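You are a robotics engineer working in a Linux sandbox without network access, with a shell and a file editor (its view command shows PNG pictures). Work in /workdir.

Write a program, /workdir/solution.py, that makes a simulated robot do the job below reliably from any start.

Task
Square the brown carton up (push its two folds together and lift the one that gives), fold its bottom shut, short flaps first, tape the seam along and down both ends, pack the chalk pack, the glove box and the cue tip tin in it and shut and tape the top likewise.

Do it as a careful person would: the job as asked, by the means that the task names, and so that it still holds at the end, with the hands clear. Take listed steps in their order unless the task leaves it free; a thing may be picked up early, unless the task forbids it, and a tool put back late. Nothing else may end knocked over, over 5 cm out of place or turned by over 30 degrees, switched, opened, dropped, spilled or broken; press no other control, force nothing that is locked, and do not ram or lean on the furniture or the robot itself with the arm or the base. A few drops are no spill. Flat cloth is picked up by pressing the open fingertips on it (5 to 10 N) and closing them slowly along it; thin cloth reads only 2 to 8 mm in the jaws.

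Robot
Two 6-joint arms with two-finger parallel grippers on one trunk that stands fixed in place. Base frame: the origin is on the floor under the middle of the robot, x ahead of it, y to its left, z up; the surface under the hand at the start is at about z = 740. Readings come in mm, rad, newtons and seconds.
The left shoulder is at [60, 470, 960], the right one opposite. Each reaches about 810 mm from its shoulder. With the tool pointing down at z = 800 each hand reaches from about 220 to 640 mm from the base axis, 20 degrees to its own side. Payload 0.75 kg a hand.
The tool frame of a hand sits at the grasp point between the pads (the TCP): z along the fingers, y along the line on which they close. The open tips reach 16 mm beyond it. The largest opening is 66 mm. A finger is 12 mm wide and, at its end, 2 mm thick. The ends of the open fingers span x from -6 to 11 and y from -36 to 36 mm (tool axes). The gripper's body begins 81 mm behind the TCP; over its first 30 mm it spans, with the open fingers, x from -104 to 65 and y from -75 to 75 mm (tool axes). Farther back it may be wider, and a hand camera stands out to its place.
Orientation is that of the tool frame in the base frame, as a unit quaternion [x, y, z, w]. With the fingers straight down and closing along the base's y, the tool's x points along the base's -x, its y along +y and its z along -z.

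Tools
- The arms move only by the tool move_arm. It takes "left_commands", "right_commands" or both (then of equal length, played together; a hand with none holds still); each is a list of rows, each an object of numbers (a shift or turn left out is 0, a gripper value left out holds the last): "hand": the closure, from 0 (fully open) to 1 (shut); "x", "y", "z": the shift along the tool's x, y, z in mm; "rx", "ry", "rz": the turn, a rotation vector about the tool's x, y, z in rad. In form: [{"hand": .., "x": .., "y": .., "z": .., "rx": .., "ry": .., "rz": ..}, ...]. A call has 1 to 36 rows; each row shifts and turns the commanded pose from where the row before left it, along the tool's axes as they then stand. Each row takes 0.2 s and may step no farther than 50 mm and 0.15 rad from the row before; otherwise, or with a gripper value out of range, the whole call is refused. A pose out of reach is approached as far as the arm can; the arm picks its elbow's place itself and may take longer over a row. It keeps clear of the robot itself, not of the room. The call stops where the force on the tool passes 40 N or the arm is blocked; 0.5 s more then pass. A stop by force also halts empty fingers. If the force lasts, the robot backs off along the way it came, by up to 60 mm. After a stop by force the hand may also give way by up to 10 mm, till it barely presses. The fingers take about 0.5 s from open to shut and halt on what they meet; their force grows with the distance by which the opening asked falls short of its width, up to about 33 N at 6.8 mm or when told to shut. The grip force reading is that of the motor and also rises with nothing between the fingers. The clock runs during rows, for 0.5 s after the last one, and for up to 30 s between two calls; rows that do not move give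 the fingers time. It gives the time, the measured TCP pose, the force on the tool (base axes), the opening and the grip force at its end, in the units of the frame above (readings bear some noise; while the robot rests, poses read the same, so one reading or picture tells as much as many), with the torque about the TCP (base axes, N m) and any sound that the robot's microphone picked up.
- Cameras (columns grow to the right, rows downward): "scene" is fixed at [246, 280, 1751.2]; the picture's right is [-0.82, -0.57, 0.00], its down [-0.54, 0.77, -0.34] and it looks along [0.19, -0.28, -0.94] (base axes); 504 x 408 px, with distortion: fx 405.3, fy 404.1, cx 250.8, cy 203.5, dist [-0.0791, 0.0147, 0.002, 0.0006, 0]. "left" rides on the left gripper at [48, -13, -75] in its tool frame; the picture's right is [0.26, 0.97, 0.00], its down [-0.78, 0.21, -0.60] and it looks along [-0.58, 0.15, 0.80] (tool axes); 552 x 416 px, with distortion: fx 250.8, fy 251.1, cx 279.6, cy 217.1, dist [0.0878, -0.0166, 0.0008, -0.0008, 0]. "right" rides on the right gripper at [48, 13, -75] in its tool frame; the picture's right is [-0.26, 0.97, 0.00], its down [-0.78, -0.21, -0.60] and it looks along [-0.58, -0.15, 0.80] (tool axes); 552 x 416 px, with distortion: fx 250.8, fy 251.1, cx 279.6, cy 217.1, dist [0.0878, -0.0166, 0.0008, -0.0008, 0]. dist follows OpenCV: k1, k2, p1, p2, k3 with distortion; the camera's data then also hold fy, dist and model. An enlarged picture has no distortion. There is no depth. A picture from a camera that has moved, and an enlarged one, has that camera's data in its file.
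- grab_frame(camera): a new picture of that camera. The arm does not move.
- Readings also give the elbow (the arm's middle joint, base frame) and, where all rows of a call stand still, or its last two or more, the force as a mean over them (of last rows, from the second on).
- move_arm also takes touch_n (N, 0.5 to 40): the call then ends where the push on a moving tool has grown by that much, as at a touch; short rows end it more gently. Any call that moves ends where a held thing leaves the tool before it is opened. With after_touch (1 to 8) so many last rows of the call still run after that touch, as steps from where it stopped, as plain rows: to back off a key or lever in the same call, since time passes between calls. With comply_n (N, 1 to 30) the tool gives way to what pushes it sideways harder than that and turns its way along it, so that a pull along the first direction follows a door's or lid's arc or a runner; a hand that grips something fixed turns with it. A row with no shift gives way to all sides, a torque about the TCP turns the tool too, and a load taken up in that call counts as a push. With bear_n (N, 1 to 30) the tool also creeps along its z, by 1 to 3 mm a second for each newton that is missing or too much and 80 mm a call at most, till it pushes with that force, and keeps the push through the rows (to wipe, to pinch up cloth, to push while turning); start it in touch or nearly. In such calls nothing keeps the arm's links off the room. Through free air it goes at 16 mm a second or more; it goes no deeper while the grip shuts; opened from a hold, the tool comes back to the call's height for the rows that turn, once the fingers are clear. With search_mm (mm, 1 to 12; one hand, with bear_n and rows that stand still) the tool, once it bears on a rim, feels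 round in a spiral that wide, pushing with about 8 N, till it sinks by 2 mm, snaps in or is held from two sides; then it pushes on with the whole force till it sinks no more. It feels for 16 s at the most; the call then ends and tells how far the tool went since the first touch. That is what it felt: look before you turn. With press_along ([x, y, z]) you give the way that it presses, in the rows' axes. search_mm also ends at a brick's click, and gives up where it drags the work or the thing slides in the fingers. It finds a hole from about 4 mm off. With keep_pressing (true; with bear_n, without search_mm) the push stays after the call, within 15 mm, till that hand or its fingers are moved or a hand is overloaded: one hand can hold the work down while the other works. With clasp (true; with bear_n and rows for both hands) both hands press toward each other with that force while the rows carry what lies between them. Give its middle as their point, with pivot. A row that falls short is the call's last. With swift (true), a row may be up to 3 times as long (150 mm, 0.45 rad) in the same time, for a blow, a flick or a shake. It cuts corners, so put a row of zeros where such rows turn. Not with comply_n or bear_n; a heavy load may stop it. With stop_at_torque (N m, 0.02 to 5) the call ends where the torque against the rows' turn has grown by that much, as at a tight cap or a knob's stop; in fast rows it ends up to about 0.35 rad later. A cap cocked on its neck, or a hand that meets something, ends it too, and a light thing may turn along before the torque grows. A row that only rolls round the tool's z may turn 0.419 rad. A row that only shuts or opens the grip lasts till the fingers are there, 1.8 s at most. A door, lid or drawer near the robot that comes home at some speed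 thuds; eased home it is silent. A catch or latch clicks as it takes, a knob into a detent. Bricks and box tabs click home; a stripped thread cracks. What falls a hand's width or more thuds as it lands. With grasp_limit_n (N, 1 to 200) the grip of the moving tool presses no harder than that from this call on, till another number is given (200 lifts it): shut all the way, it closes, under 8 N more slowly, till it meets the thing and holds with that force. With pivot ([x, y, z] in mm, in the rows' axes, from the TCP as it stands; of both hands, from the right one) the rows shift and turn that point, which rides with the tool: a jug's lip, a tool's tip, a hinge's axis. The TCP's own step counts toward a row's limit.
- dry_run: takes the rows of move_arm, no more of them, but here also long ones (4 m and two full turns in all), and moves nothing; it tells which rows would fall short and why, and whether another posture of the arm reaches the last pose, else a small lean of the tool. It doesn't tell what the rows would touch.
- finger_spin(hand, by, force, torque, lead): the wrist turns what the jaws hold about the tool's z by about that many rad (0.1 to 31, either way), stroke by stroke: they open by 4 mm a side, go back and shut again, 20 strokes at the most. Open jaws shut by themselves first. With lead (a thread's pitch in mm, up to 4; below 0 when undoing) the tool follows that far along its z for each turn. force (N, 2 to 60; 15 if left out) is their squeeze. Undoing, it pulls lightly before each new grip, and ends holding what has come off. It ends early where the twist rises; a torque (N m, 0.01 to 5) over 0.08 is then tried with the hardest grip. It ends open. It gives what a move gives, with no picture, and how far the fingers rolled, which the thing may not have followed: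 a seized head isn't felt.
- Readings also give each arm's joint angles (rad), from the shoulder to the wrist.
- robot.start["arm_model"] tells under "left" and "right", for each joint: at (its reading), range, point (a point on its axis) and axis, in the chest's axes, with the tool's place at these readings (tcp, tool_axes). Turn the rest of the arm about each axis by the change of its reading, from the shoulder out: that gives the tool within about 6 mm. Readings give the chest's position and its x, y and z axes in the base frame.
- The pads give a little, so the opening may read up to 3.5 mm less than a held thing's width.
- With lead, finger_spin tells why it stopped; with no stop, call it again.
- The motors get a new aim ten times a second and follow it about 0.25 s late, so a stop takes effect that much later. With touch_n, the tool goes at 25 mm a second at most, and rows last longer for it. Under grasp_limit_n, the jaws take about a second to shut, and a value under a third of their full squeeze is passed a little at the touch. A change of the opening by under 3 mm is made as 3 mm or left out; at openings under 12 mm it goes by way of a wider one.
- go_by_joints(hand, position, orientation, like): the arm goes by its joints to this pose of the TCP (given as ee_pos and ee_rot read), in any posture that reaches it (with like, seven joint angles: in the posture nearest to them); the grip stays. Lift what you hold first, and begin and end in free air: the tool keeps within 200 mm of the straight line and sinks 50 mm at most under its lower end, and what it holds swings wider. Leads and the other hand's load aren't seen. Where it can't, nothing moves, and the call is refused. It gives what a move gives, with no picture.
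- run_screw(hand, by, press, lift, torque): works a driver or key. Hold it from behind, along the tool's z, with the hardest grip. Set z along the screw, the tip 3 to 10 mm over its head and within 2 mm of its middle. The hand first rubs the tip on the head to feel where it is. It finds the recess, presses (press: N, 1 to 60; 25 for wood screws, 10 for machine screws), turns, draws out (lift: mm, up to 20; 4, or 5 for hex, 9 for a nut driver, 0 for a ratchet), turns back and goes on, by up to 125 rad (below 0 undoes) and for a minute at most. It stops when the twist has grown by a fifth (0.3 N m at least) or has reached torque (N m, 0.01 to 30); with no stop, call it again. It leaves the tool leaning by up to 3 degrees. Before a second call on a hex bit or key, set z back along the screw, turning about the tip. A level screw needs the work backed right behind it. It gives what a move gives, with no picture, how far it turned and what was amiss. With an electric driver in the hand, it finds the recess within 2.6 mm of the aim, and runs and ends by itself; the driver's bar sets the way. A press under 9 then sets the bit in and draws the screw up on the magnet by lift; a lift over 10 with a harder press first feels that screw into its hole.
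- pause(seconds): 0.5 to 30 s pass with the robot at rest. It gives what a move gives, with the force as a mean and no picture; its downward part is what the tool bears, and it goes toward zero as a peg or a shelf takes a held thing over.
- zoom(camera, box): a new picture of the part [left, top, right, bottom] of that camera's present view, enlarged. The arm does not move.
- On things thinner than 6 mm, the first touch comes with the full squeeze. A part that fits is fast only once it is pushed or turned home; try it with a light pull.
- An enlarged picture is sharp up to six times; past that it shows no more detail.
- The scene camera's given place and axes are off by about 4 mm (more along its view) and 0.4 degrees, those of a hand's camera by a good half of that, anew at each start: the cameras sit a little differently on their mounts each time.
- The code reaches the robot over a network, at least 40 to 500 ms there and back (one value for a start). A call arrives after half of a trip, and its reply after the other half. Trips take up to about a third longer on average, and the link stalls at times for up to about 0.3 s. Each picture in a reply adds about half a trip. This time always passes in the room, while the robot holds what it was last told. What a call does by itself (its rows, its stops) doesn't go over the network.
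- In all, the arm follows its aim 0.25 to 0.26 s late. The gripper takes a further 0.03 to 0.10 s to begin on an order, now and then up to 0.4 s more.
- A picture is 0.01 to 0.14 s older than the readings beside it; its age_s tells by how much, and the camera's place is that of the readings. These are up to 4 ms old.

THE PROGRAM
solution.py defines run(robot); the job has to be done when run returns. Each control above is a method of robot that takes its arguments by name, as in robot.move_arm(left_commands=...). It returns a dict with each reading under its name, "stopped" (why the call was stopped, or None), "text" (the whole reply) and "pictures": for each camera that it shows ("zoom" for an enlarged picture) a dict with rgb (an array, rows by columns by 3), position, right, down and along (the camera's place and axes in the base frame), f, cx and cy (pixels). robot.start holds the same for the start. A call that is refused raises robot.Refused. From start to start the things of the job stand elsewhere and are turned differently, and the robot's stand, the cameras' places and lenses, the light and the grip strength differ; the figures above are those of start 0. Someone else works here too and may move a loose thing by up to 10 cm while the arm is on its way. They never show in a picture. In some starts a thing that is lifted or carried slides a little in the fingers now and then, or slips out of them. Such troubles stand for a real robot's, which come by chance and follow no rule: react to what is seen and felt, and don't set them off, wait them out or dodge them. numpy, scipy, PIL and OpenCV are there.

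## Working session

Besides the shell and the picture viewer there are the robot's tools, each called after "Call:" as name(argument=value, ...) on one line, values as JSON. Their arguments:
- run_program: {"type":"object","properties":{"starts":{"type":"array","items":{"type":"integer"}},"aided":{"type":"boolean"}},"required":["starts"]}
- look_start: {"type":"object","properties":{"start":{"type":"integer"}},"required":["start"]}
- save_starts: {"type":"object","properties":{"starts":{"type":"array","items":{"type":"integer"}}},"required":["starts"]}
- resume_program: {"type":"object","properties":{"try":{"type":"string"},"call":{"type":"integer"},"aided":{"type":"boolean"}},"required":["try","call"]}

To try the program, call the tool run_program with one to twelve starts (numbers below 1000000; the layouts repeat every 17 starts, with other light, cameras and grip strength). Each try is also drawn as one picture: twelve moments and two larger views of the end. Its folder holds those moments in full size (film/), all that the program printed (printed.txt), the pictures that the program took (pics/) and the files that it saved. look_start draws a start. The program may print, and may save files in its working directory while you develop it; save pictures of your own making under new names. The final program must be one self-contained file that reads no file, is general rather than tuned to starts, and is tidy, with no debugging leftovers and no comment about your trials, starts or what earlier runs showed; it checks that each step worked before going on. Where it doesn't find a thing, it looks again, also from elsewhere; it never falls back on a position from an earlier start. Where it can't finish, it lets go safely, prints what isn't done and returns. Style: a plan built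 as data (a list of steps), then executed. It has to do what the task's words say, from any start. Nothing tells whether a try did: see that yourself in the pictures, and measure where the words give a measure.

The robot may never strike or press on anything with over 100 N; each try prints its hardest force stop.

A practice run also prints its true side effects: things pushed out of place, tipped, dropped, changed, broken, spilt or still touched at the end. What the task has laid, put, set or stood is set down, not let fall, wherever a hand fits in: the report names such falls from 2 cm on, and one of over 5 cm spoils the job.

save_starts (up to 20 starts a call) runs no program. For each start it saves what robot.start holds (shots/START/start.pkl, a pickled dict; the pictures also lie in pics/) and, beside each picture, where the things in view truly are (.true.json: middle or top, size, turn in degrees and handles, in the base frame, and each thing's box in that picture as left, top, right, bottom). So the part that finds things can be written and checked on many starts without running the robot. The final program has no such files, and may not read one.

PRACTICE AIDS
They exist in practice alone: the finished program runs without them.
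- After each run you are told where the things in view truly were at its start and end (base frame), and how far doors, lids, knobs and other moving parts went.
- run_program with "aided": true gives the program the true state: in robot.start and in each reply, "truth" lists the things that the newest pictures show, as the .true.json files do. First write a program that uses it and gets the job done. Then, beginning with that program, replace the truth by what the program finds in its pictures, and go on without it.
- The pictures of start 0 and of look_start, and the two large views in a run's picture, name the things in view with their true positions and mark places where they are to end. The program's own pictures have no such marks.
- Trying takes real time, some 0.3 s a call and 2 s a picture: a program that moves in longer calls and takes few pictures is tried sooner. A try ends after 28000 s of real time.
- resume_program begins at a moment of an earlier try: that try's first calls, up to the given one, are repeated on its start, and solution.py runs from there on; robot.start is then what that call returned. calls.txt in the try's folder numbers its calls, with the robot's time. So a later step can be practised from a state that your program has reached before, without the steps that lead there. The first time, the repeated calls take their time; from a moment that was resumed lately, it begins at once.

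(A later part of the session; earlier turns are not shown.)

```bash
cd /workdir && cat src/p2_see.py
```

```text
# ---------------------------------------------------------------- shapes

class Boxes:
    """A shape made of boxes: their centres, their axes (as rows) and their half sizes."""

    CORNERS = np.array([[i, j, k] for i in (-1, 1) for j in (-1, 1) for k in (-1, 1)], float)

    def __init__(self, centres, axes, halves):
        self.centres, self.axes, self.halves = (np.asarray(v, float) for v in (centres, axes, halves))

    @classmethod
    def of(cls, parts):
        return cls(*zip(*parts))

    def placed(self, R, origin):
        return Boxes(self.centres @ R.T + origin, self.axes @ R.T, self.halves)

    def corners(self):
        return self.centres[:, None] + (self.CORNERS * self.halves[:, None]) @ self.axes

    def distance(self, points):
        local = np.abs(np.einsum("bij,nbj->nbi", self.axes, points[:, None] - self.centres)) - self.halves
        return float((np.linalg.norm(np.maximum(local, 0), axis=2) + np.minimum(local.max(2), 0)).min())

    def without(self, box):
        return Boxes(*(np.delete(v, box, 0) for v in (self.centres, self.axes, self.halves)))

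    def hit_by(self, origin, rays, reach=np.inf):
        start = np.einsum("bij,bj->bi", self.axes, origin - self.centres)
        step = (rays @ self.axes.reshape(-1, 3).T).reshape(len(rays), len(start), 3) + 1e-12
        a, b = (-self.halves - start) / step, (self.halves - start) / step
        return (np.minimum(np.maximum(a, b).min(2), reach) > np.maximum(np.minimum(a, b).max(2), 0)).any(1)

    def marks(self, spacing):
        """Points along the edges, as the box, the axis of the edge and the place in the box."""
        found = []
        for b, half in enumerate(self.halves):
            for k in np.nonzero(half > 3.5)[0]:
                n = max(2, int(2 * half[k] / spacing))
                for t in ((np.arange(n) + 0.5) / n * 2 - 1) * (half[k] - 2):
                    for s1, s2 in ((1, 1), (1, -1), (-1, 1), (-1, -1)):
                        place = half.copy()
                        place[k], place[k - 1], place[k - 2] = t, s1 * half[k - 1], s2 * half[k - 2]
                        found.append((b, k, place))
        return [np.array(v) for v in zip(*found)]

    def points(self, box, place):
        return self.centres[box] + np.einsum("ni,nij->nj", place, self.axes[box])


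def block(centre, size):
    return [(centre, np.eye(3), np.array(size) / 2)]


def drum(centre, radius, height, n=8):
    half = [radius, radius * np.tan(np.pi / 2 / n), height / 2]
    return [(centre, about_z(np.pi * k / n), half) for k in range(n)]


LENGTH, WIDTH, BOARD, FLAP = 220.0, 150.0, 3.5, 76.0
LONG_CREASE, SHORT_CREASE = 50.75, 46.5


def tube(skew, lower=(0, 0, 0, 0), upper=(0, 0, 0, 0)):
    """The carton round its middle, its length along x; flaps count from -y, +x, +y, -x, inward positive."""
    a, b = X * LENGTH / 2, heading(180 - skew) * WIDTH / 2
    parts = []
    for i, (middle, along) in enumerate(((-b, a), (a, b), (b, -a), (-a, -b))):
        d = unit(along)
        out = cross(d, Z)
        middle = middle + out * BOARD / 2
        crease, half_flap = (SHORT_CREASE, 72.0) if i % 2 else (LONG_CREASE, 107.2)
        parts.append((middle, [d, out, Z], [norm(along) + 0.4, BOARD / 2, crease]))
        for end, angle in ((-Z, lower[i]), (Z, upper[i])):
            u = end * cos(angle) - out * sin(angle)
            parts.append((middle + end * crease + u * FLAP / 2, [d, cross(u, d), u], [half_flap, BOARD / 2, FLAP / 2]))
    return Boxes.of(parts)


LYING, INVERTED, UPRIGHT = "lying", "inverted", "upright"
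MIDDLE = {INVERTED: 126.25, UPRIGHT: 52.5}


@dataclass
class Carton:
    """The carton's stance, pose, skew and upper flaps.

    Lying, the pose is that of the wall it lies on, with the open ends along the heading;
    else it is that of its middle, with the seam along the heading.
    """
    stance: str
    pose: np.ndarray
    skew: float = 90.0
    flaps: tuple = (0, 0, 0, 0)
    taped: bool = False

    @property
    def axes(self):
        return heading(self.pose[2]), heading(self.pose[2] + 90)

    @property
    def crease(self):
        return TABLE + MIDDLE[self.stance] + LONG_CREASE

    def point(self, along, across, z):
        ahead, left = self.axes
        return np.array([self.pose[0], self.pose[1], z]) + ahead * along + left * across

    def local(self, point):
        return np.array([(point - self.point(0, 0, 0)) @ axis for axis in self.axes])

    def numbers(self):
        return np.array([*self.pose, self.skew, *self.flaps], float)

    def given(self, numbers):
        return replace(self, pose=np.array(numbers[:3]), skew=numbers[3], flaps=tuple(numbers[4:]))

    def shape(self):
        if self.stance == LYING:
            middle = Z * BOARD + (Z * sin(self.skew) - Y * cos(self.skew)) * WIDTH / 2
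            return on_table(tube(self.skew).placed(np.column_stack([Y, Z, X]), middle), self.pose)
        lower = (90 if self.stance == UPRIGHT else 0,) * 4
        return on_table(tube(self.skew, lower, self.flaps).placed(np.eye(3), Z * MIDDLE[self.stance]), self.pose)


GUN_MIDDLE = 28.5
TAPE_ROLL = drum((36, 9, GUN_MIDDLE), 53.5, 48)


def gun_handle(length):
    """So much of the rounded handle as lies next to the roll."""
    middle = (-24 - length / 2, -17, GUN_MIDDLE)
    return block(middle, (length, 24, 24)) + block(middle, (length - 2, 18, 30))


# Each colour is one or more ranges: middle hue, half their width and least saturation.
CARD = ((30.5, 7.5, 0.32),)
TAPE = ((30, 6.5, 0.52),)
RED = ((2, 9, 0.3),)
WARM = ((15, 27, 0.25),)
ORANGE = ((17.5, 5.5, 0.38), (21, 6, 0.79))
GREEN = ((130, 30, 0.28),)
BLUE = ((218, 22, 0.28),)

Kind = namedtuple("Kind", "colour shape size period")
CHALK, GLOVE, TIN, GUN, CARTON = "chalk pack", "glove box", "cue tip tin", "tape gun", "carton"
KINDS = {
    CHALK: Kind(BLUE, Boxes.of(block((0, 0, 13), (96, 49, 26))), (96, 49, 26), 180),
    GLOVE: Kind(GREEN, Boxes.of(block((0, 0, 16), (80, 44, 32))), (80, 44, 32), 180),
    TIN: Kind(ORANGE, Boxes.of(drum((0, 0, 20), 25.3, 8, 6)), (51, 51, 24), 0),
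    GUN: Kind(RED + TAPE, Boxes.of(TAPE_ROLL + gun_handle(129)), (307, 125, 58), 360),
}


def on_table(shape, pose):
    return shape.placed(turn(Z * pose[2]), [pose[0], pose[1], TABLE])


# ---------------------------------------------------------------- seeing

def ramp(v):
    return np.clip(v, 0, 1)


def tint(rgb, colour):
    """How surely, from 0 to 1, white-balanced pixels are of a colour."""
    hue, saturation, value = np.moveaxis(cv2.cvtColor(rgb, cv2.COLOR_RGB2HSV), -1, 0)
    depth = np.max([np.minimum((half - np.abs(wrap(hue - middle))) / 2, (saturation - least) / 0.08)
                    for middle, half, least in colour], 0)
    return ramp(depth + 0.5) * ramp((value - 0.22) / 0.12)


def table_grey(rgb):
    rgb = rgb[::2, ::2].reshape(-1, 3) + 2.0
    grey = (np.ptp(np.log(rgb), axis=1) < 0.16) & (rgb.mean(1) > 65)
    return np.median(rgb[grey], 0) if grey.sum() > 1500 else None


Match = namedtuple("Match", "box place ray normal pixel")


class View:
    """A picture, undistorted and white-balanced, with the place of its camera."""

    def __init__(self, camera, picture, white, joints):
        self.camera, self.joints = camera, joints
        self.f, self.centre = picture["f"], np.array([picture["cx"], picture["cy"]])
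        rgb = np.ascontiguousarray(picture["rgb"])
        if picture.get("dist") is not None:
            given, wanted = (np.array([[self.f, 0, self.centre[0]], [0, fy, self.centre[1]], [0, 0, 1]])
                             for fy in (picture.get("fy", self.f), self.f))
            rgb = cv2.undistort(rgb, given, np.array(picture["dist"], float), None, wanted)
        self.rgb = (cv2.GaussianBlur(rgb.astype(np.float32), (0, 0), 0.5) + 2) / np.float32(white)
        self.size = np.array(rgb.shape[1::-1])
        u, _, v = np.linalg.svd(np.column_stack([picture["right"], picture["down"], picture["along"]]))
        self.given = self.C, self.R = np.array(picture["position"], float), u @ v
        self.dusk = 0.38
        self.votes = {}

    def lit(self, rgb):
        """Pixels darker than `dusk` may be the robot, so they say nothing about what is behind."""
        return ramp((rgb.mean(-1) - self.dusk) / 0.12)

    def corrected(self, trim):
        """The camera's true place, from six numbers for its mount and six for its arm's joints."""
        C, R = self.given
        if self.joints is None:
            return C + trim[:3], turn(trim[3:6]) @ R
        p0, R0 = forward(self.camera, self.joints)
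        p1, R1 = forward(self.camera, self.joints + np.radians(trim[6:]))
        return p1 + R1 @ (R0.T @ (C - p0) + trim[:3]), R1 @ turn(trim[3:6]) @ R0.T @ R

    def pixels(self, rays):
        return np.clip(self.centre + self.f * rays[..., :2] / np.maximum(rays[..., 2:], 1e-3), -8000, 8000)

    def project(self, points):
        return self.pixels((points - self.C) @ self.R)

    def sample(self, pixels):
        return cv2.remap(self.rgb, pixels.astype(np.float32), None, cv2.INTER_LINEAR, borderValue=(0.01,) * 3)

    def vote(self, colour):
        """Per pixel: for the colour (1), against it (-1) or silent (0)."""
        if colour not in self.votes:
            own = cv2.morphologyEx(tint(self.rgb, colour), cv2.MORPH_CLOSE, np.ones((3, 3)))
            self.votes[colour] = own - (1 - own) * self.lit(self.rgb)
        return self.votes[colour]

    def cover(self, corners, colour):
        """The votes within a shape's outline and the outline's area, both in square mm."""
        rays = (corners - self.C) @ self.R
        pixels = self.pixels(rays)
        low = np.clip(pixels.min((0, 1)), 0, self.size).astype(int)
        high = np.clip(pixels.max((0, 1)) + 2, 0, self.size).astype(int)
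        if (high <= low).any():
            return np.zeros(2)
        mask = np.zeros((high - low)[::-1], np.uint8)
        for box in np.round((pixels - low) * 8).astype(np.int32):
            cv2.fillConvexPoly(mask, cv2.convexHull(box), 1, shift=3)
        area = cv2.countNonZero(mask) * (max(rays[..., 2].mean(), 50) / self.f) ** 2
        return area * np.array([cv2.mean(self.vote(colour)[low[1]:high[1], low[0]:high[0]], mask)[0], 1])

    def blobs(self, colour, height, least):
        """Where patches of a colour would lie if they were at that height."""
        _, _, stats, middles = cv2.connectedComponentsWithStats((self.vote(colour) > 0.5).astype(np.uint8))
        for area, middle in zip(stats[1:, 4], middles[1:]):
            ray = self.R @ np.append((middle - self.centre) / self.f, 1)
            depth = (height - self.C[2]) / min(ray[2], -1e-3)
            if area > 12 and area * (depth / self.f) ** 2 > least:
                yield self.C + ray * depth

    def contrast(self, points, directions):
        """How plainly, from 0 to 1, the picture shows an edge of the given direction at each point."""
        pixels = self.project(points)
        along = self.project(points + directions) - pixels
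        along /= np.linalg.norm(along, axis=1)[:, None] + 1e-9
        across = along[:, ::-1] * [-1, 1]
        rows = [np.log(0.06 + self.sample(pixels[:, None] + along[:, None] * s + across[:, None] * np.arange(-3, 4)[:, None]))
                for s in (-3, 0, 3)]
        steps = np.array([row[:, 2:] - row[:, :-2] for row in rows])
        steady = np.linalg.norm(steps.mean(0), axis=2) - 1.5 * np.linalg.norm(steps.std(0), axis=2)
        return ramp(steady.max(1) / 0.1)

    def match(self, shape, marks, colour, reach, camera):
        """Finds the picture's colour edges within so many pixels of the shape's outline."""
        (box, axis, place), (C, R) = marks, camera
        ray = shape.points(box, place) - C
        ray /= np.linalg.norm(ray, axis=1)[:, None]
        normal = np.cross(ray, shape.axes[box, axis])
        slant, pixels = np.linalg.norm(normal, axis=1), self.pixels(ray @ R)
        k = np.nonzero((slant > 0.3) & (pixels > 4).all(1) & (pixels < self.size - 5).all(1))[0]
        ray, normal = ray[k], normal[k] / slant[k, None]
        ahead, behind = (shape.hit_by(C, ray + s / self.f * normal) for s in (0.15, -0.15))
        normal[ahead] *= -1
        k, ray, normal = (v[ahead != behind] for v in (k, ray, normal))
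        bold = shape.hit_by(C, ray - 4 / self.f * normal) & ~shape.hit_by(C, ray + 5 / self.f * normal)
        k, ray, normal = k[bold], ray[bold] @ R, normal[bold] @ R
        pixel = ray[:, 2] ** 1.5 / self.f
        if not len(k):
            return Match(box[k], place[k], ray, normal, pixel)
        t = np.arange(-reach - 4, reach + 4.1, 0.5)
        rgb = self.sample(self.pixels(ray[:, None] + normal[:, None] * (t * pixel[:, None])[..., None]))
        own = tint(rgb, colour)
        inside, outside = (np.cumsum(np.pad(v, ((0, 0), (1, 0))), 1) for v in (own, (1 - own) * self.lit(rgb)))
        j = np.arange(8, len(t) - 8)
        clear = (inside[:, j - 1] - inside[:, j - 8]) * (outside[:, j + 9] - outside[:, j + 2]) / 49
        best = (clear * (1 - 0.25 * (t[j] / reach) ** 2)).argmax(1)
        rows = np.arange(len(k))
        across = (rgb - rgb.mean(2, keepdims=True))[rows[:, None], j[best][:, None] + np.arange(-7, 8)]
        fall = np.einsum("nij,nj->ni", across[:, :-1] - across[:, 1:], across[:, :4].mean(1) - across[:, -4:].mean(1))
        fall = np.maximum(fall, 0) ** 2 + 1e-12
        shift = t[j[best]] + fall @ np.arange(-3.25, 3.5, 0.5) / fall.sum(1)
        ray = ray + normal * (shift * pixel)[:, None]
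        good = clear[rows, best] > 0.55
        return Match(box[k][good], place[k][good], ray[good], normal[good], pixel[good])


def misfit(camera, shape, match):
    """How many pixels the shape's outline lies outside the matched edges."""
    ray = (shape.points(match.box, match.place) - camera[0]) @ camera[1]
    return ((ray / np.linalg.norm(ray, axis=1)[:, None] - match.ray) * match.normal).sum(1) / match.pixel


def least_squares(residuals, x, prior, spread, scale, rounds):
    """Robust Gauss-Newton with a Gaussian prior; gives the estimate and its standard deviations."""
    stiffness = np.diag((2 * scale / np.asarray(spread, float)) ** 2)
    for _ in range(rounds):
        r = residuals(x)
        J = np.column_stack([(residuals(x + 1e-3 * e) - r) / 1e-3 for e in np.eye(len(x))])
        w = 1 / (1 + (r / scale) ** 2)
        H = J.T @ (J * w[:, None]) + stiffness
        x = x - np.linalg.solve(H, J.T @ (w * r) + stiffness @ (x - prior))
    return x, 2 * scale * np.sqrt(np.diag(np.linalg.inv(H)))


def cover(views, shape, colour):
    corners = shape.corners()
    return sum(view.cover(corners, colour) for view in views)


def climb(views, build, colour, x, steps, halvings):
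    """Pattern search for the parameters whose outlines hold most of the colour and least else."""
    x, steps = np.array(x, float), np.array(steps, float)
    best = cover(views, build(x), colour)[0]
    for _ in range(halvings):
        for _ in range(12):
            before = best
            for move in np.diag(steps)[steps > 0]:
                for trial in (x + move, x - move):
                    score = cover(views, build(trial), colour)[0]
                    if score > best + 1:
                        x, best = trial, score
                        break
            if best == before:
                break
        steps /= 2
    return x, best


Fit = namedtuple("Fit", "x doubt edges share matches")


def refine(views, build, colour, x, spread, reaches=(8, 4, 3), spacing=9, nudge=0.25):
    """Fits the parameters to the colour edges; counts the edges that agree and their share of those found.

    Each camera may turn a little as well, since none is placed exactly.
    """
    n, build = len(x), lru_cache(2)(build)
    prior = x = np.concatenate([x, np.zeros(2 * len(views))])
    spread = np.concatenate([spread, np.full(2 * len(views), nudge)])
    marks = build(tuple(x[:n])).marks(spacing)

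    def cameras(trial):
        return [(view.C, view.R @ turn([*angles, 0])) for view, angles in zip(views, trial[n:].reshape(-1, 2))]

    def residuals(trial):
        shape = build(tuple(trial[:n]))
        return np.concatenate([misfit(camera, shape, match) for camera, match in zip(cameras(trial), matches)])

    for reach in reaches:
        matches = [view.match(build(tuple(x[:n])), marks, colour, reach, camera) for view, camera in zip(views, cameras(x))]
        x, doubt = least_squares(residuals, x, prior, spread, reach / 5, 3)
    agree = np.abs(residuals(x)) < 1.5
    return Fit(x[:n], doubt[:n], int(agree.sum()), agree.sum() / max(1, len(agree)), matches)


def find_thing(views, name, guess=None):
    """The pose (x, y, yaw) of a loose thing on the table, or None."""
    kind = KINDS[name]

    def build(x):
        return on_table(kind.shape, x)

    seeds = []
    for view in views:
        for p in view.blobs(kind.colour, TABLE + 0.8 * kind.size[2], 0.15 * kind.size[1] ** 2):
            if 200 < p[0] < 800 and abs(p[1]) < 750 and all(norm(p - s) > 30 for s in seeds):
                seeds.append(p)
    starts = [(p[0], p[1], yaw) for p in seeds for yaw in range(0, max(kind.period, 1), 60)]
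    starts += [] if guess is None else [guess]
    if not starts:
        return None
    steps = np.array([kind.size[1] / 4, kind.size[1] / 4, 16 * bool(kind.period)])
    x, _ = max((climb(views, build, kind.colour, s, steps, 2) for s in starts), key=lambda r: r[1])
    x, _ = climb(views, build, kind.colour, x, steps / 4, 3)
    fit = refine(views, build, kind.colour, x, (10, 10, 10 if kind.period else 0.01), spacing=4)
    seen = max(view.cover(build(fit.x).corners(), kind.colour)[0] for view in views)
    if fit.edges < 15 or fit.share < 0.6 or fit.doubt.max() > 4 or seen < 0.3 * kind.size[1] ** 2:
        return None
    return np.array([fit.x[0], fit.x[1], wrap(fit.x[2], kind.period or 360)])


FLAP_ANGLES = np.arange(-60, 121, 3)
FLAP_RIM = np.array([(a, 1, 0) for a in np.linspace(-0.85, 0.85, 10)]
                    + [(a, b, 0) for a in (-1, 1) for b in np.linspace(-0.4, 0.8, 6)])


def flap_evidence(views, carton, i):
    """For each angle, how well the views show the free edges of an upper flap standing so."""
    box, points, directions = 3 * i + 2, [], []
    for angle in FLAP_ANGLES:
        shape = replace(carton, flaps=(angle,) * 4).shape()
        axes = shape.axes[box][[0, 2, 1]]
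        points.append(shape.centres[box] + FLAP_RIM * shape.halves[box][[0, 2, 1]] @ axes)
        directions.append(axes[(FLAP_RIM[:, 1] < 1).astype(int)])
    points, directions, rest = np.vstack(points), np.vstack(directions), carton.shape().without(box)
    votes = sum((view.contrast(points, directions) - 0.3) * ~rest.hit_by(view.C, points - view.C, 0.995) for view in views)
    return votes.reshape(len(FLAP_ANGLES), -1).sum(1)


def with_flaps_seen(views, carton):
    """The carton with each upper flap at the angle that the views support best."""
    for i in (0, 2) * 2 if min(carton.flaps[0::2]) > 35 else (0, 2, 1, 3) * 2:
        merit = flap_evidence(views, carton, i) - np.minimum(np.abs(FLAP_ANGLES - carton.flaps[i]) / 12, 3)
        carton = replace(carton, flaps=carton.flaps[:i] + (FLAP_ANGLES[merit.argmax()],) + carton.flaps[i + 1:])
    return carton


def find_carton(views, expected):
    """The carton near where and how it is expected, or None."""
    def build(x):
        return expected.given(x).shape()

    standing = expected.stance != LYING
    skew = 0 if standing or expected.skew < 10 else 8
    x, _ = climb(views, build, CARD, expected.numbers(), (20, 20, 8, skew, 0, 0, 0, 0), 5)
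    spread = (10, 10, 5, 3 if standing else 0.05 + skew) + (0.01 if expected.taped else 4,) * 4
    fit = refine(views, build, CARD, x, spread)
    if standing and not expected.taped:
        x = with_flaps_seen(views, expected.given(np.r_[fit.x[:4], x[4:]])).numbers()
        fit = refine(views, build, CARD, x, spread[:4] + (1.5,) * 4)
    if fit.edges < 50 or fit.share < 0.7 or fit.doubt[:3].max() > 4.5:
        return None
    return expected.given(fit.x)


def edges_of(view, shape):
    """Matches a shape in a view whose camera is only roughly placed; None if it does not fit well."""
    def build(x):
        return shape.placed(np.eye(3), np.array(x[:3]) - view.C).placed(turn(x[3:]), view.C)

    fit = refine([view], build, CARD, np.zeros(6), (20, 20, 20, 6, 6, 6), (30, 16, 8, 4, 3))
    return fit.matches[0] if fit.edges >= 50 and fit.share > 0.85 else None


def fit_trims(views, matches, carton):
    """Finds the cameras' mounts, the joints' offsets and the flat carton's pose that explain all edges."""
    arm = [2, 2, 3, 0.25, 0.25, 0.25, 3, 3, 3, 3, 3, 3]
    spread = [50, 50, 10] + [5, 5, 7, 0.5, 0.5, 0.5] + arm + arm
    parts = {"scene": slice(3, 9), "left": slice(9, 21), "right": slice(21, 33)}
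    x = prior = np.concatenate([carton.pose, np.zeros(30)])
    flat = replace(carton, pose=ZERO).shape().placed(np.eye(3), -Z * TABLE)

    def residuals(trial):
        shape = on_table(flat, trial)
        return np.concatenate([misfit(v.corrected(trial[parts[v.camera]]), shape, m) for v, m in zip(views, matches)])

    for scale, rounds in ((4, 3), (2, 1), (0.6, 3)):
        x, _ = least_squares(residuals, x, prior, spread, scale, rounds)
    return x[:3], {camera: x[part] for camera, part in parts.items()}, np.median(np.abs(residuals(x)))
```

```bash
cd /workdir && cat src/p6_carton.py
```

```text
# ---------------------------------------------------------------- squaring and turning the carton

FOLDING_POSE = np.array([410.0, -30, 90])
TAPING_POSE = {INVERTED: np.array([342.0, -112, 0]), UPRIGHT: np.array([372.0, -120, 5])}


def both(poses):
    """Turns a list of {hand: aim} into {hand: list of aims}."""
    return {hand: [pose[hand] for pose in poses] for hand in poses[0]}


def stopper(c, across, height, lean=24, push=ZERO):
    """The left fingertips, which stop the fold that stays on the table."""
    ahead, left = c.axes
    stretch = np.interp(norm(c.point(0, LENGTH / 2, 960) - shoulder("left")), [500, 560, 680], [-14, 0, 20])
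    R = turn(-left * stretch) @ frame(leaning(-left, lean), -ahead)
    return Aim(c.point(0, across, TABLE + height), R, push, 1, np.array([0, -2, 16.0]))


def lifter(c, skew, push=ZERO):
    """The right fingers, a little apart: the lower tip meets the flat fold, later the corner nests between both."""
    ahead, left = c.axes
    lean, opening = np.interp(skew, [20, 85, 95, 135], [25, 40, 40, 22]), 24
    top = opening * min(1 / cos(lean), cos(lean) + sin(lean) * cos(skew) / sin(max(skew, 1)))
    nested = np.clip((skew - 20) / 50, 0, 1)
    at = np.array([2, opening / 2 - top * cos(lean), 16 - top * sin(lean) * nested])
    fold = c.point(0, -LENGTH / 2 - WIDTH * cos(skew), TABLE + BOARD + WIDTH * sin(skew))
    outside = (Z - left * (1 + cos(skew))) * BOARD * nested
    return Aim(fold + outside, frame(leaning(left, lean), -ahead), push, closure_for(opening), at)


def squeeze(c, skew, rise=0.0, effort=1.0):
    """Both hands pushing the folds together along the carton's diagonal."""
    left = c.axes[1]
    line = unit(stopper(c, 110, BOARD).p - lifter(c, skew).p) * np.interp(skew, [10, 20, 45, 70], [15, 12, 7, 5]) * effort
    return {"left": stopper(c, 110, 0, 24 + skew / 5, -left * (line @ left) * min(1, (100 - skew) / 30) - Z),
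            "right": lifter(c, skew, line - Z * np.interp(skew, [45, 88], [0, 11])).but(Z * rise)}


def spare_span(job):
    """How much farther apart the two hands are than they should be."""
    left, right = job.arms.values()
    return norm(left.aim.p + left.error() - right.aim.p - right.error()) - norm(left.aim.p - right.aim.p)


def pop_open(job, height):
    """Pushes the folds together, the free one at the seam between its two layers, and lifts it; True if it gives."""
    c = job.approach_carton(lambda c: {"left": stopper(c, 122, 60), "right": lifter(c, c.skew).but(Z * 55 - c.axes[1] * 15)})
    left, arm = c.axes[1], job.arms["right"]
    aim, rise = lifter(c, c.skew).but(-left * 9), 0.0
    if c.skew < 10:
        job.move((12, 4), 1, left=stopper(c, 120, 0), right=[aim, replace(aim, p=aim.p * [1, 1, 0] + Z * TABLE, push=-Z * 3)])
        wanted = arm.aim.p[2] + arm.error()[2] + height + WIDTH * (sin(c.skew) - sin(2))
        rise = wanted - aim.p[2]
        for near in (3, 6):
            job.move(3, 1, left=stopper(c, 118 - near, 0, push=-Z), right=aim.but(left * near + Z * rise))
            rise += wanted - arm.aim.p[2] - arm.error()[2]
    else:
        job.move(12, left=stopper(c, 120, 0), right=aim)
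    job.move(4, 1, **both([squeeze(c, c.skew, rise, 0.2), squeeze(c, c.skew, rise)]))
    path = [squeeze(c, skew, rise) for skew in (c.skew, 6, 10, 15, 20, 30, 40) if skew >= c.skew]
    if spare_span(job) > -15:
        job.move(9, 1, **both(path))
        if abs(spare_span(job)) < 12:
            return True
        job.move(12, **both(path[::-1] + [squeeze(c, c.skew, rise, 0.1)]))
    job.withdraw()
    return False


def square(job):
    """Opens the flat carton and bends it past square, so that it springs back to square."""
    if abs(job.locate_carton().skew - 90) < 5:
        return
    if not any(pop_open(job, height) for height in (8, 10, 6.5, 9)):
        raise Setback("the fold does not give")
    c = job.carton
    left = c.axes[1]
    job.move(9, **both([squeeze(c, skew) for skew in (50, 60, 70, 80, 88) if skew > min(c.skew, 85)]))
    job.move(25, left=[stopper(c, 125, 40, 40), stopper(c, 170, 150, 30), stopper(c, 220, 200, 20)])
    job.move(10, right=[lifter(c, skew, left * side - Z * down) for skew, side, down in
                        ((95, 3.5, 14), (105, 2.5, 12), (115, 1.5, 9), (125, 0.5, 7), (135, 0, 6))])
    job.wait(20)
    job.move((15, 15, 10, 15, 35), right=[lifter(c, skew, -Z * down) for skew, down in ((120, 3), (105, 2), (92, 0))]
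             + [lifter(c, 88).but(Z * up - left * up) for up in (30, 80)])
    job.carton = replace(c, skew=90.0)
    if abs(job.locate_carton().skew - 90) > 5:
        raise Setback(f"the carton stands at {job.carton.skew:.0f} degrees")


@dataclass
class Tumble:
    """A turn of the carton, clasped between the two left fingertips and the shut right ones."""
    start: np.ndarray
    end: np.ndarray
    half: float
    above: float
    roll: float
    angle: float
    tilts: tuple
    height: object

    def hands(self, t, gap=0.0, push=0.0, lift=0.0):
        x, y, yaw = self.start + (self.end - self.start) * t
        swivel = turn(Z * yaw)
        R = swivel @ turn(Y * self.angle * t)
        middle = np.array([x, y, TABLE + self.height(t) + lift])
        tilt = np.interp(t, np.linspace(0, 1, len(self.tilts)), self.tilts)
        return {hand: Aim(middle + R @ [0, s * (self.half + gap), self.above],
                          R @ turn(Y * self.roll) @ turn(X * s * tilt) @ frame(-s * Y, -Z),
                          -s * push * R[:, 1], 0.1 if hand == "left" else 1, Z * 16) for hand, s in SIDE.items()}

    def hovers(self):
        return self.hands(0, 45, lift=50)

    def perform(self, job, push=10):
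        job.move((25, 8, 8), **both([self.hands(0, 22), self.hands(0), self.hands(0, push=push)]))
        job.move(20, **both([self.hands(t, push=push, lift=12) for t in np.linspace(0, 1, int(abs(self.angle) / 7) + 2)]))
        job.move((5, 8, 10, 35), **both([self.hands(1, push=push, lift=-2), self.hands(1, lift=-2), self.hands(1, 25),
                                         self.hands(1, 70, lift=60)]))


def onto_its_top(c):
    return Tumble(c.pose, FOLDING_POSE - [0, 0, 90], LENGTH / 2 + BOARD, 15, 10, 90, (12, 6, 0),
                  lambda t: 127 * sin(90 * t) + 78.5 * cos(90 * t))


def onto_its_bottom(c):
    return Tumble(np.array([*c.pose[:2], wrap(c.pose[2], 180)]), PACKING_POSE, WIDTH / 2 + BOARD, 0, 180, -180, (4, 7, 8, 8, 10, 17),
                  lambda t: max(114 * sin(180 * t) + depth * cos(180 * t) for depth in (MIDDLE[INVERTED], -MIDDLE[UPRIGHT])))


def tumble(job, plan, result):
    """Clasps the carton between both hands and turns it over into the stance of `result`."""
    job.locate_carton()
    before = job.approach_carton(lambda c: plan(c).hovers())
    plan(before).perform(job)
    try:
        job.carton = result
        if job.locate_carton().stance == UPRIGHT and shows_taped_seam(job, replace(before, pose=job.carton.pose)):
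            raise Setback("the carton has not turned over")
    except Setback:
        job.carton = before
        raise


def stands_at(c, pose, tolerance):
    return norm(c.pose[:2] - pose[:2]) < tolerance and abs(wrap(c.pose[2] - pose[2], 180)) < tolerance / 3


def carry(job, pose, tolerance):
    """Lifts the standing carton over to a pose by its long walls, unless it is near enough."""
    def plan(c):
        return Tumble(facing(c, X).pose, pose, WIDTH / 2 + BOARD, 5, 0, 0, (14,), lambda t: MIDDLE[c.stance])

    for _ in range(3):
        job.carton = facing(job.locate_carton(), X)
        if stands_at(job.carton, pose, tolerance):
            return
        plan(job.approach_carton(lambda c: plan(c).hovers())).perform(job)
        job.carton = replace(job.carton, pose=pose)
    raise Setback("the carton does not come to its place")


def swing_path(c, pose, side, sense):
    """The aims of a hand that pinches a long flap (side -1 or 1) and draws the carton round to a pose."""
    angle = c.flaps[1 + side]
    path = []
    for t in np.linspace(0, 1, int(abs(pose[2] - c.pose[2]) / 7) + 2):
        now = replace(c, pose=c.pose + (pose - c.pose) * t)
        ahead, left = now.axes
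        up = Z * cos(angle) - left * side * sin(angle)
        path.append(Aim(now.point(0, side * (WIDTH + BOARD) / 2, c.crease) + up * 57, frame(-up, ahead * sense)))
    return path


def best_swing(job, c, pose):
    options = [(hand, target, swing_path(c, target, side, sense)) for hand in SIDE for side in (1, -1) for sense in (1, -1)
               for target in (np.array([*pose[:2], pose[2] + half]) for half in range(-720, 721, 180))
               if abs(target[2] - c.pose[2]) < 130]

    def merit(option):
        hand, target, path = option
        ease = job.arms[hand].ease([backed(path[0], 55)] + path + [backed(path[-1], 55)])
        return min(ease, 10) - abs(target[2] - c.pose[2]) / 100

    return max(options, key=merit)


def swing(job, pose, tolerance):
    """Draws the standing carton round to a pose by one of its long flaps, unless it is near enough."""
    for _ in range(4):
        c = job.locate_carton()
        if stands_at(c, pose, tolerance):
            return

        def hovers(c):
            hand, _, path = best_swing(job, c, pose)
            return {hand: backed(path[0], 55).but(grip=0.3)}

        hand, target, path = best_swing(job, job.approach_carton(hovers), pose)
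        job.move(15, **{hand: path[0]})
        job.grip(hand, 1, 3, grasp_limit_n=200)
        job.move(12, **{hand: [aim.but(Z * 2) for aim in path[1:]]})
        job.grip(hand, 0.3, 3)
        job.move(20, **{hand: backed(path[-1], 55)})
        job.carton = replace(job.carton, pose=target)
    raise Setback("the carton does not come round")


# ---------------------------------------------------------------- flaps

def facing(c, direction):
    """The same carton with its heading reversed, if need be, so that it runs along a direction."""
    if c.axes[0] @ direction > 0:
        return c
    return replace(c, pose=np.array([*c.pose[:2], wrap(c.pose[2] + 180)]), flaps=c.flaps[2:] + c.flaps[:2])


def on_flap(crease, out, angle, radius, off):
    """A point off a flap's outer face, and that face's normal."""
    normal = out * cos(angle) + Z * sin(angle)
    return crease + radius * (Z * cos(angle) - out * sin(angle)) + normal * (BOARD / 2 + off), normal


def short_flap_tips(c, angles, radius=45, off=0, effort=1):
    ahead, left = c.axes
    aims = {}
    for (hand, s), angle in zip(SIDE.items(), np.broadcast_to(angles, 2)):
        out = ahead * s
        p, normal = on_flap(c.point(s * (LENGTH + BOARD) / 2, -3, c.crease - LONG_CREASE + SHORT_CREASE), out, angle, radius, off)
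        R = frame(leaning(-out, np.interp(angle, [0, 90, 140], [50, 25, 1])), -out) @ turn(Z * 55 * s)
        push = -normal * effort * np.interp(angle, [0, 50, 130, 155], [0, 3, 4.5, 7])
        aims[hand] = Aim(p, R, push, 1, np.array([np.interp(angle, [0, 60], [5, -5]), 0, 16]))
    return aims


def fold_short_flaps(job, farthest):
    """Bends both short flaps far into the carton, so that they spring back to level."""
    swing(job, FOLDING_POSE, 25)
    job.carton = facing(job.carton, Y)

    def start(c):
        return np.minimum([c.flaps[1], c.flaps[3]], 60) - 5

    c = job.approach_carton(lambda c: short_flap_tips(c, start(c), 55, 40))
    job.move(12, **both([short_flap_tips(c, angles) for angles in np.linspace(start(c), farthest, 14)]))
    job.wait(5)
    job.move((15,) * 5 + (30,), **both([short_flap_tips(c, angle, effort=(angle - 80) / 100) for angle in np.linspace(145, 80, 5)]
                                       + [short_flap_tips(c, 45, 110, 60, 0)]))
    job.carton = replace(c, flaps=(c.flaps[0], 88, c.flaps[2], 88))
    if min(job.locate_carton().flaps[1::2]) < 68:
        raise Setback("a short flap still stands up")


def long_flap_tips(c, angles, radius=55, off=0, effort=1):
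    aims = {}
    for (hand, s), angle in zip(SIDE.items(), np.broadcast_to(angles, 2)):
        out = c.axes[1] * s
        p, normal = on_flap(c.point(0, s * (WIDTH + BOARD) / 2, c.crease), out, angle, radius, off)
        R = frame(leaning(-out, np.interp(angle, [-30, 0, 90], [75, 65, 50])), -out)
        push = -normal * effort * np.interp(angle, [-30, 0, 50, 80, 92], [0, 1, 4, 6, 9])
        aims[hand] = Aim(p, R, push, 0.5, np.array([np.interp(angle, [0, 40], [5, -5]), 0, 16]))
    return aims


def fold_long_flaps(job):
    """Presses both long flaps down flat, so that they stay well over and one hand can shut them."""
    swing(job, TAPING_POSE[job.carton.stance], 12)
    job.carton = facing(job.carton, X)

    def start(c):
        return np.array([c.flaps[2], c.flaps[0]]) - 5

    c = job.approach_carton(lambda c: long_flap_tips(c, start(c), 60, 50))
    first = np.linspace(start(c), max(start(c).max(), 10), 4)
    job.move(10, **both([long_flap_tips(c, angles) for angles in [*first, *np.linspace(first[-1], 92, 10)]]))
    job.wait(8)
    job.move((15, 15, 15, 30), **both([long_flap_tips(c, angle, effort=(angle - 50) / 60) for angle in (80, 65, 50)]
                                      + [long_flap_tips(c, 50, 70, 60, 0)]))
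    job.carton = replace(c, flaps=(50, 88, 50, 88))
    if min(job.locate_carton().flaps[0::2]) < 44:
        raise Setback("a long flap springs back too far")


def spreading_tips(c, angle, lift=0.0):
    aims = {}
    for hand, s in SIDE.items():
        out = c.axes[1] * s
        p, normal = on_flap(c.point(0, s * (WIDTH + BOARD) / 2, c.crease), out, angle, 50, -BOARD)
        push = normal * np.interp(angle, [-60, -20, 0], [5, 3, 0])
        aims[hand] = Aim(p + Z * lift, frame(leaning(-out, 20), -out), push, 1, np.array([-6, 0, 14.0]))
    return aims


def spread_long_flaps(job):
    """Bends the long flaps outwards to make room for the hand."""
    swing(job, PACKING_POSE, 25)
    job.carton = facing(job.carton, X)
    c = job.approach_carton(lambda c: spreading_tips(c, 16, 70))
    job.move((15, 8), **both([spreading_tips(c, angle) for angle in np.linspace(16, -64, 9)]))
    job.wait(5)
    job.move((12, 12, 25), **both([spreading_tips(c, -30), spreading_tips(c, -5), spreading_tips(c, -5, 80)]))
    job.carton = replace(c, flaps=(-30, c.flaps[1], -30, c.flaps[3]))
    if max(job.locate_carton().flaps[0::2]) > -14:
        raise Setback("a long flap does not stay spread")
```

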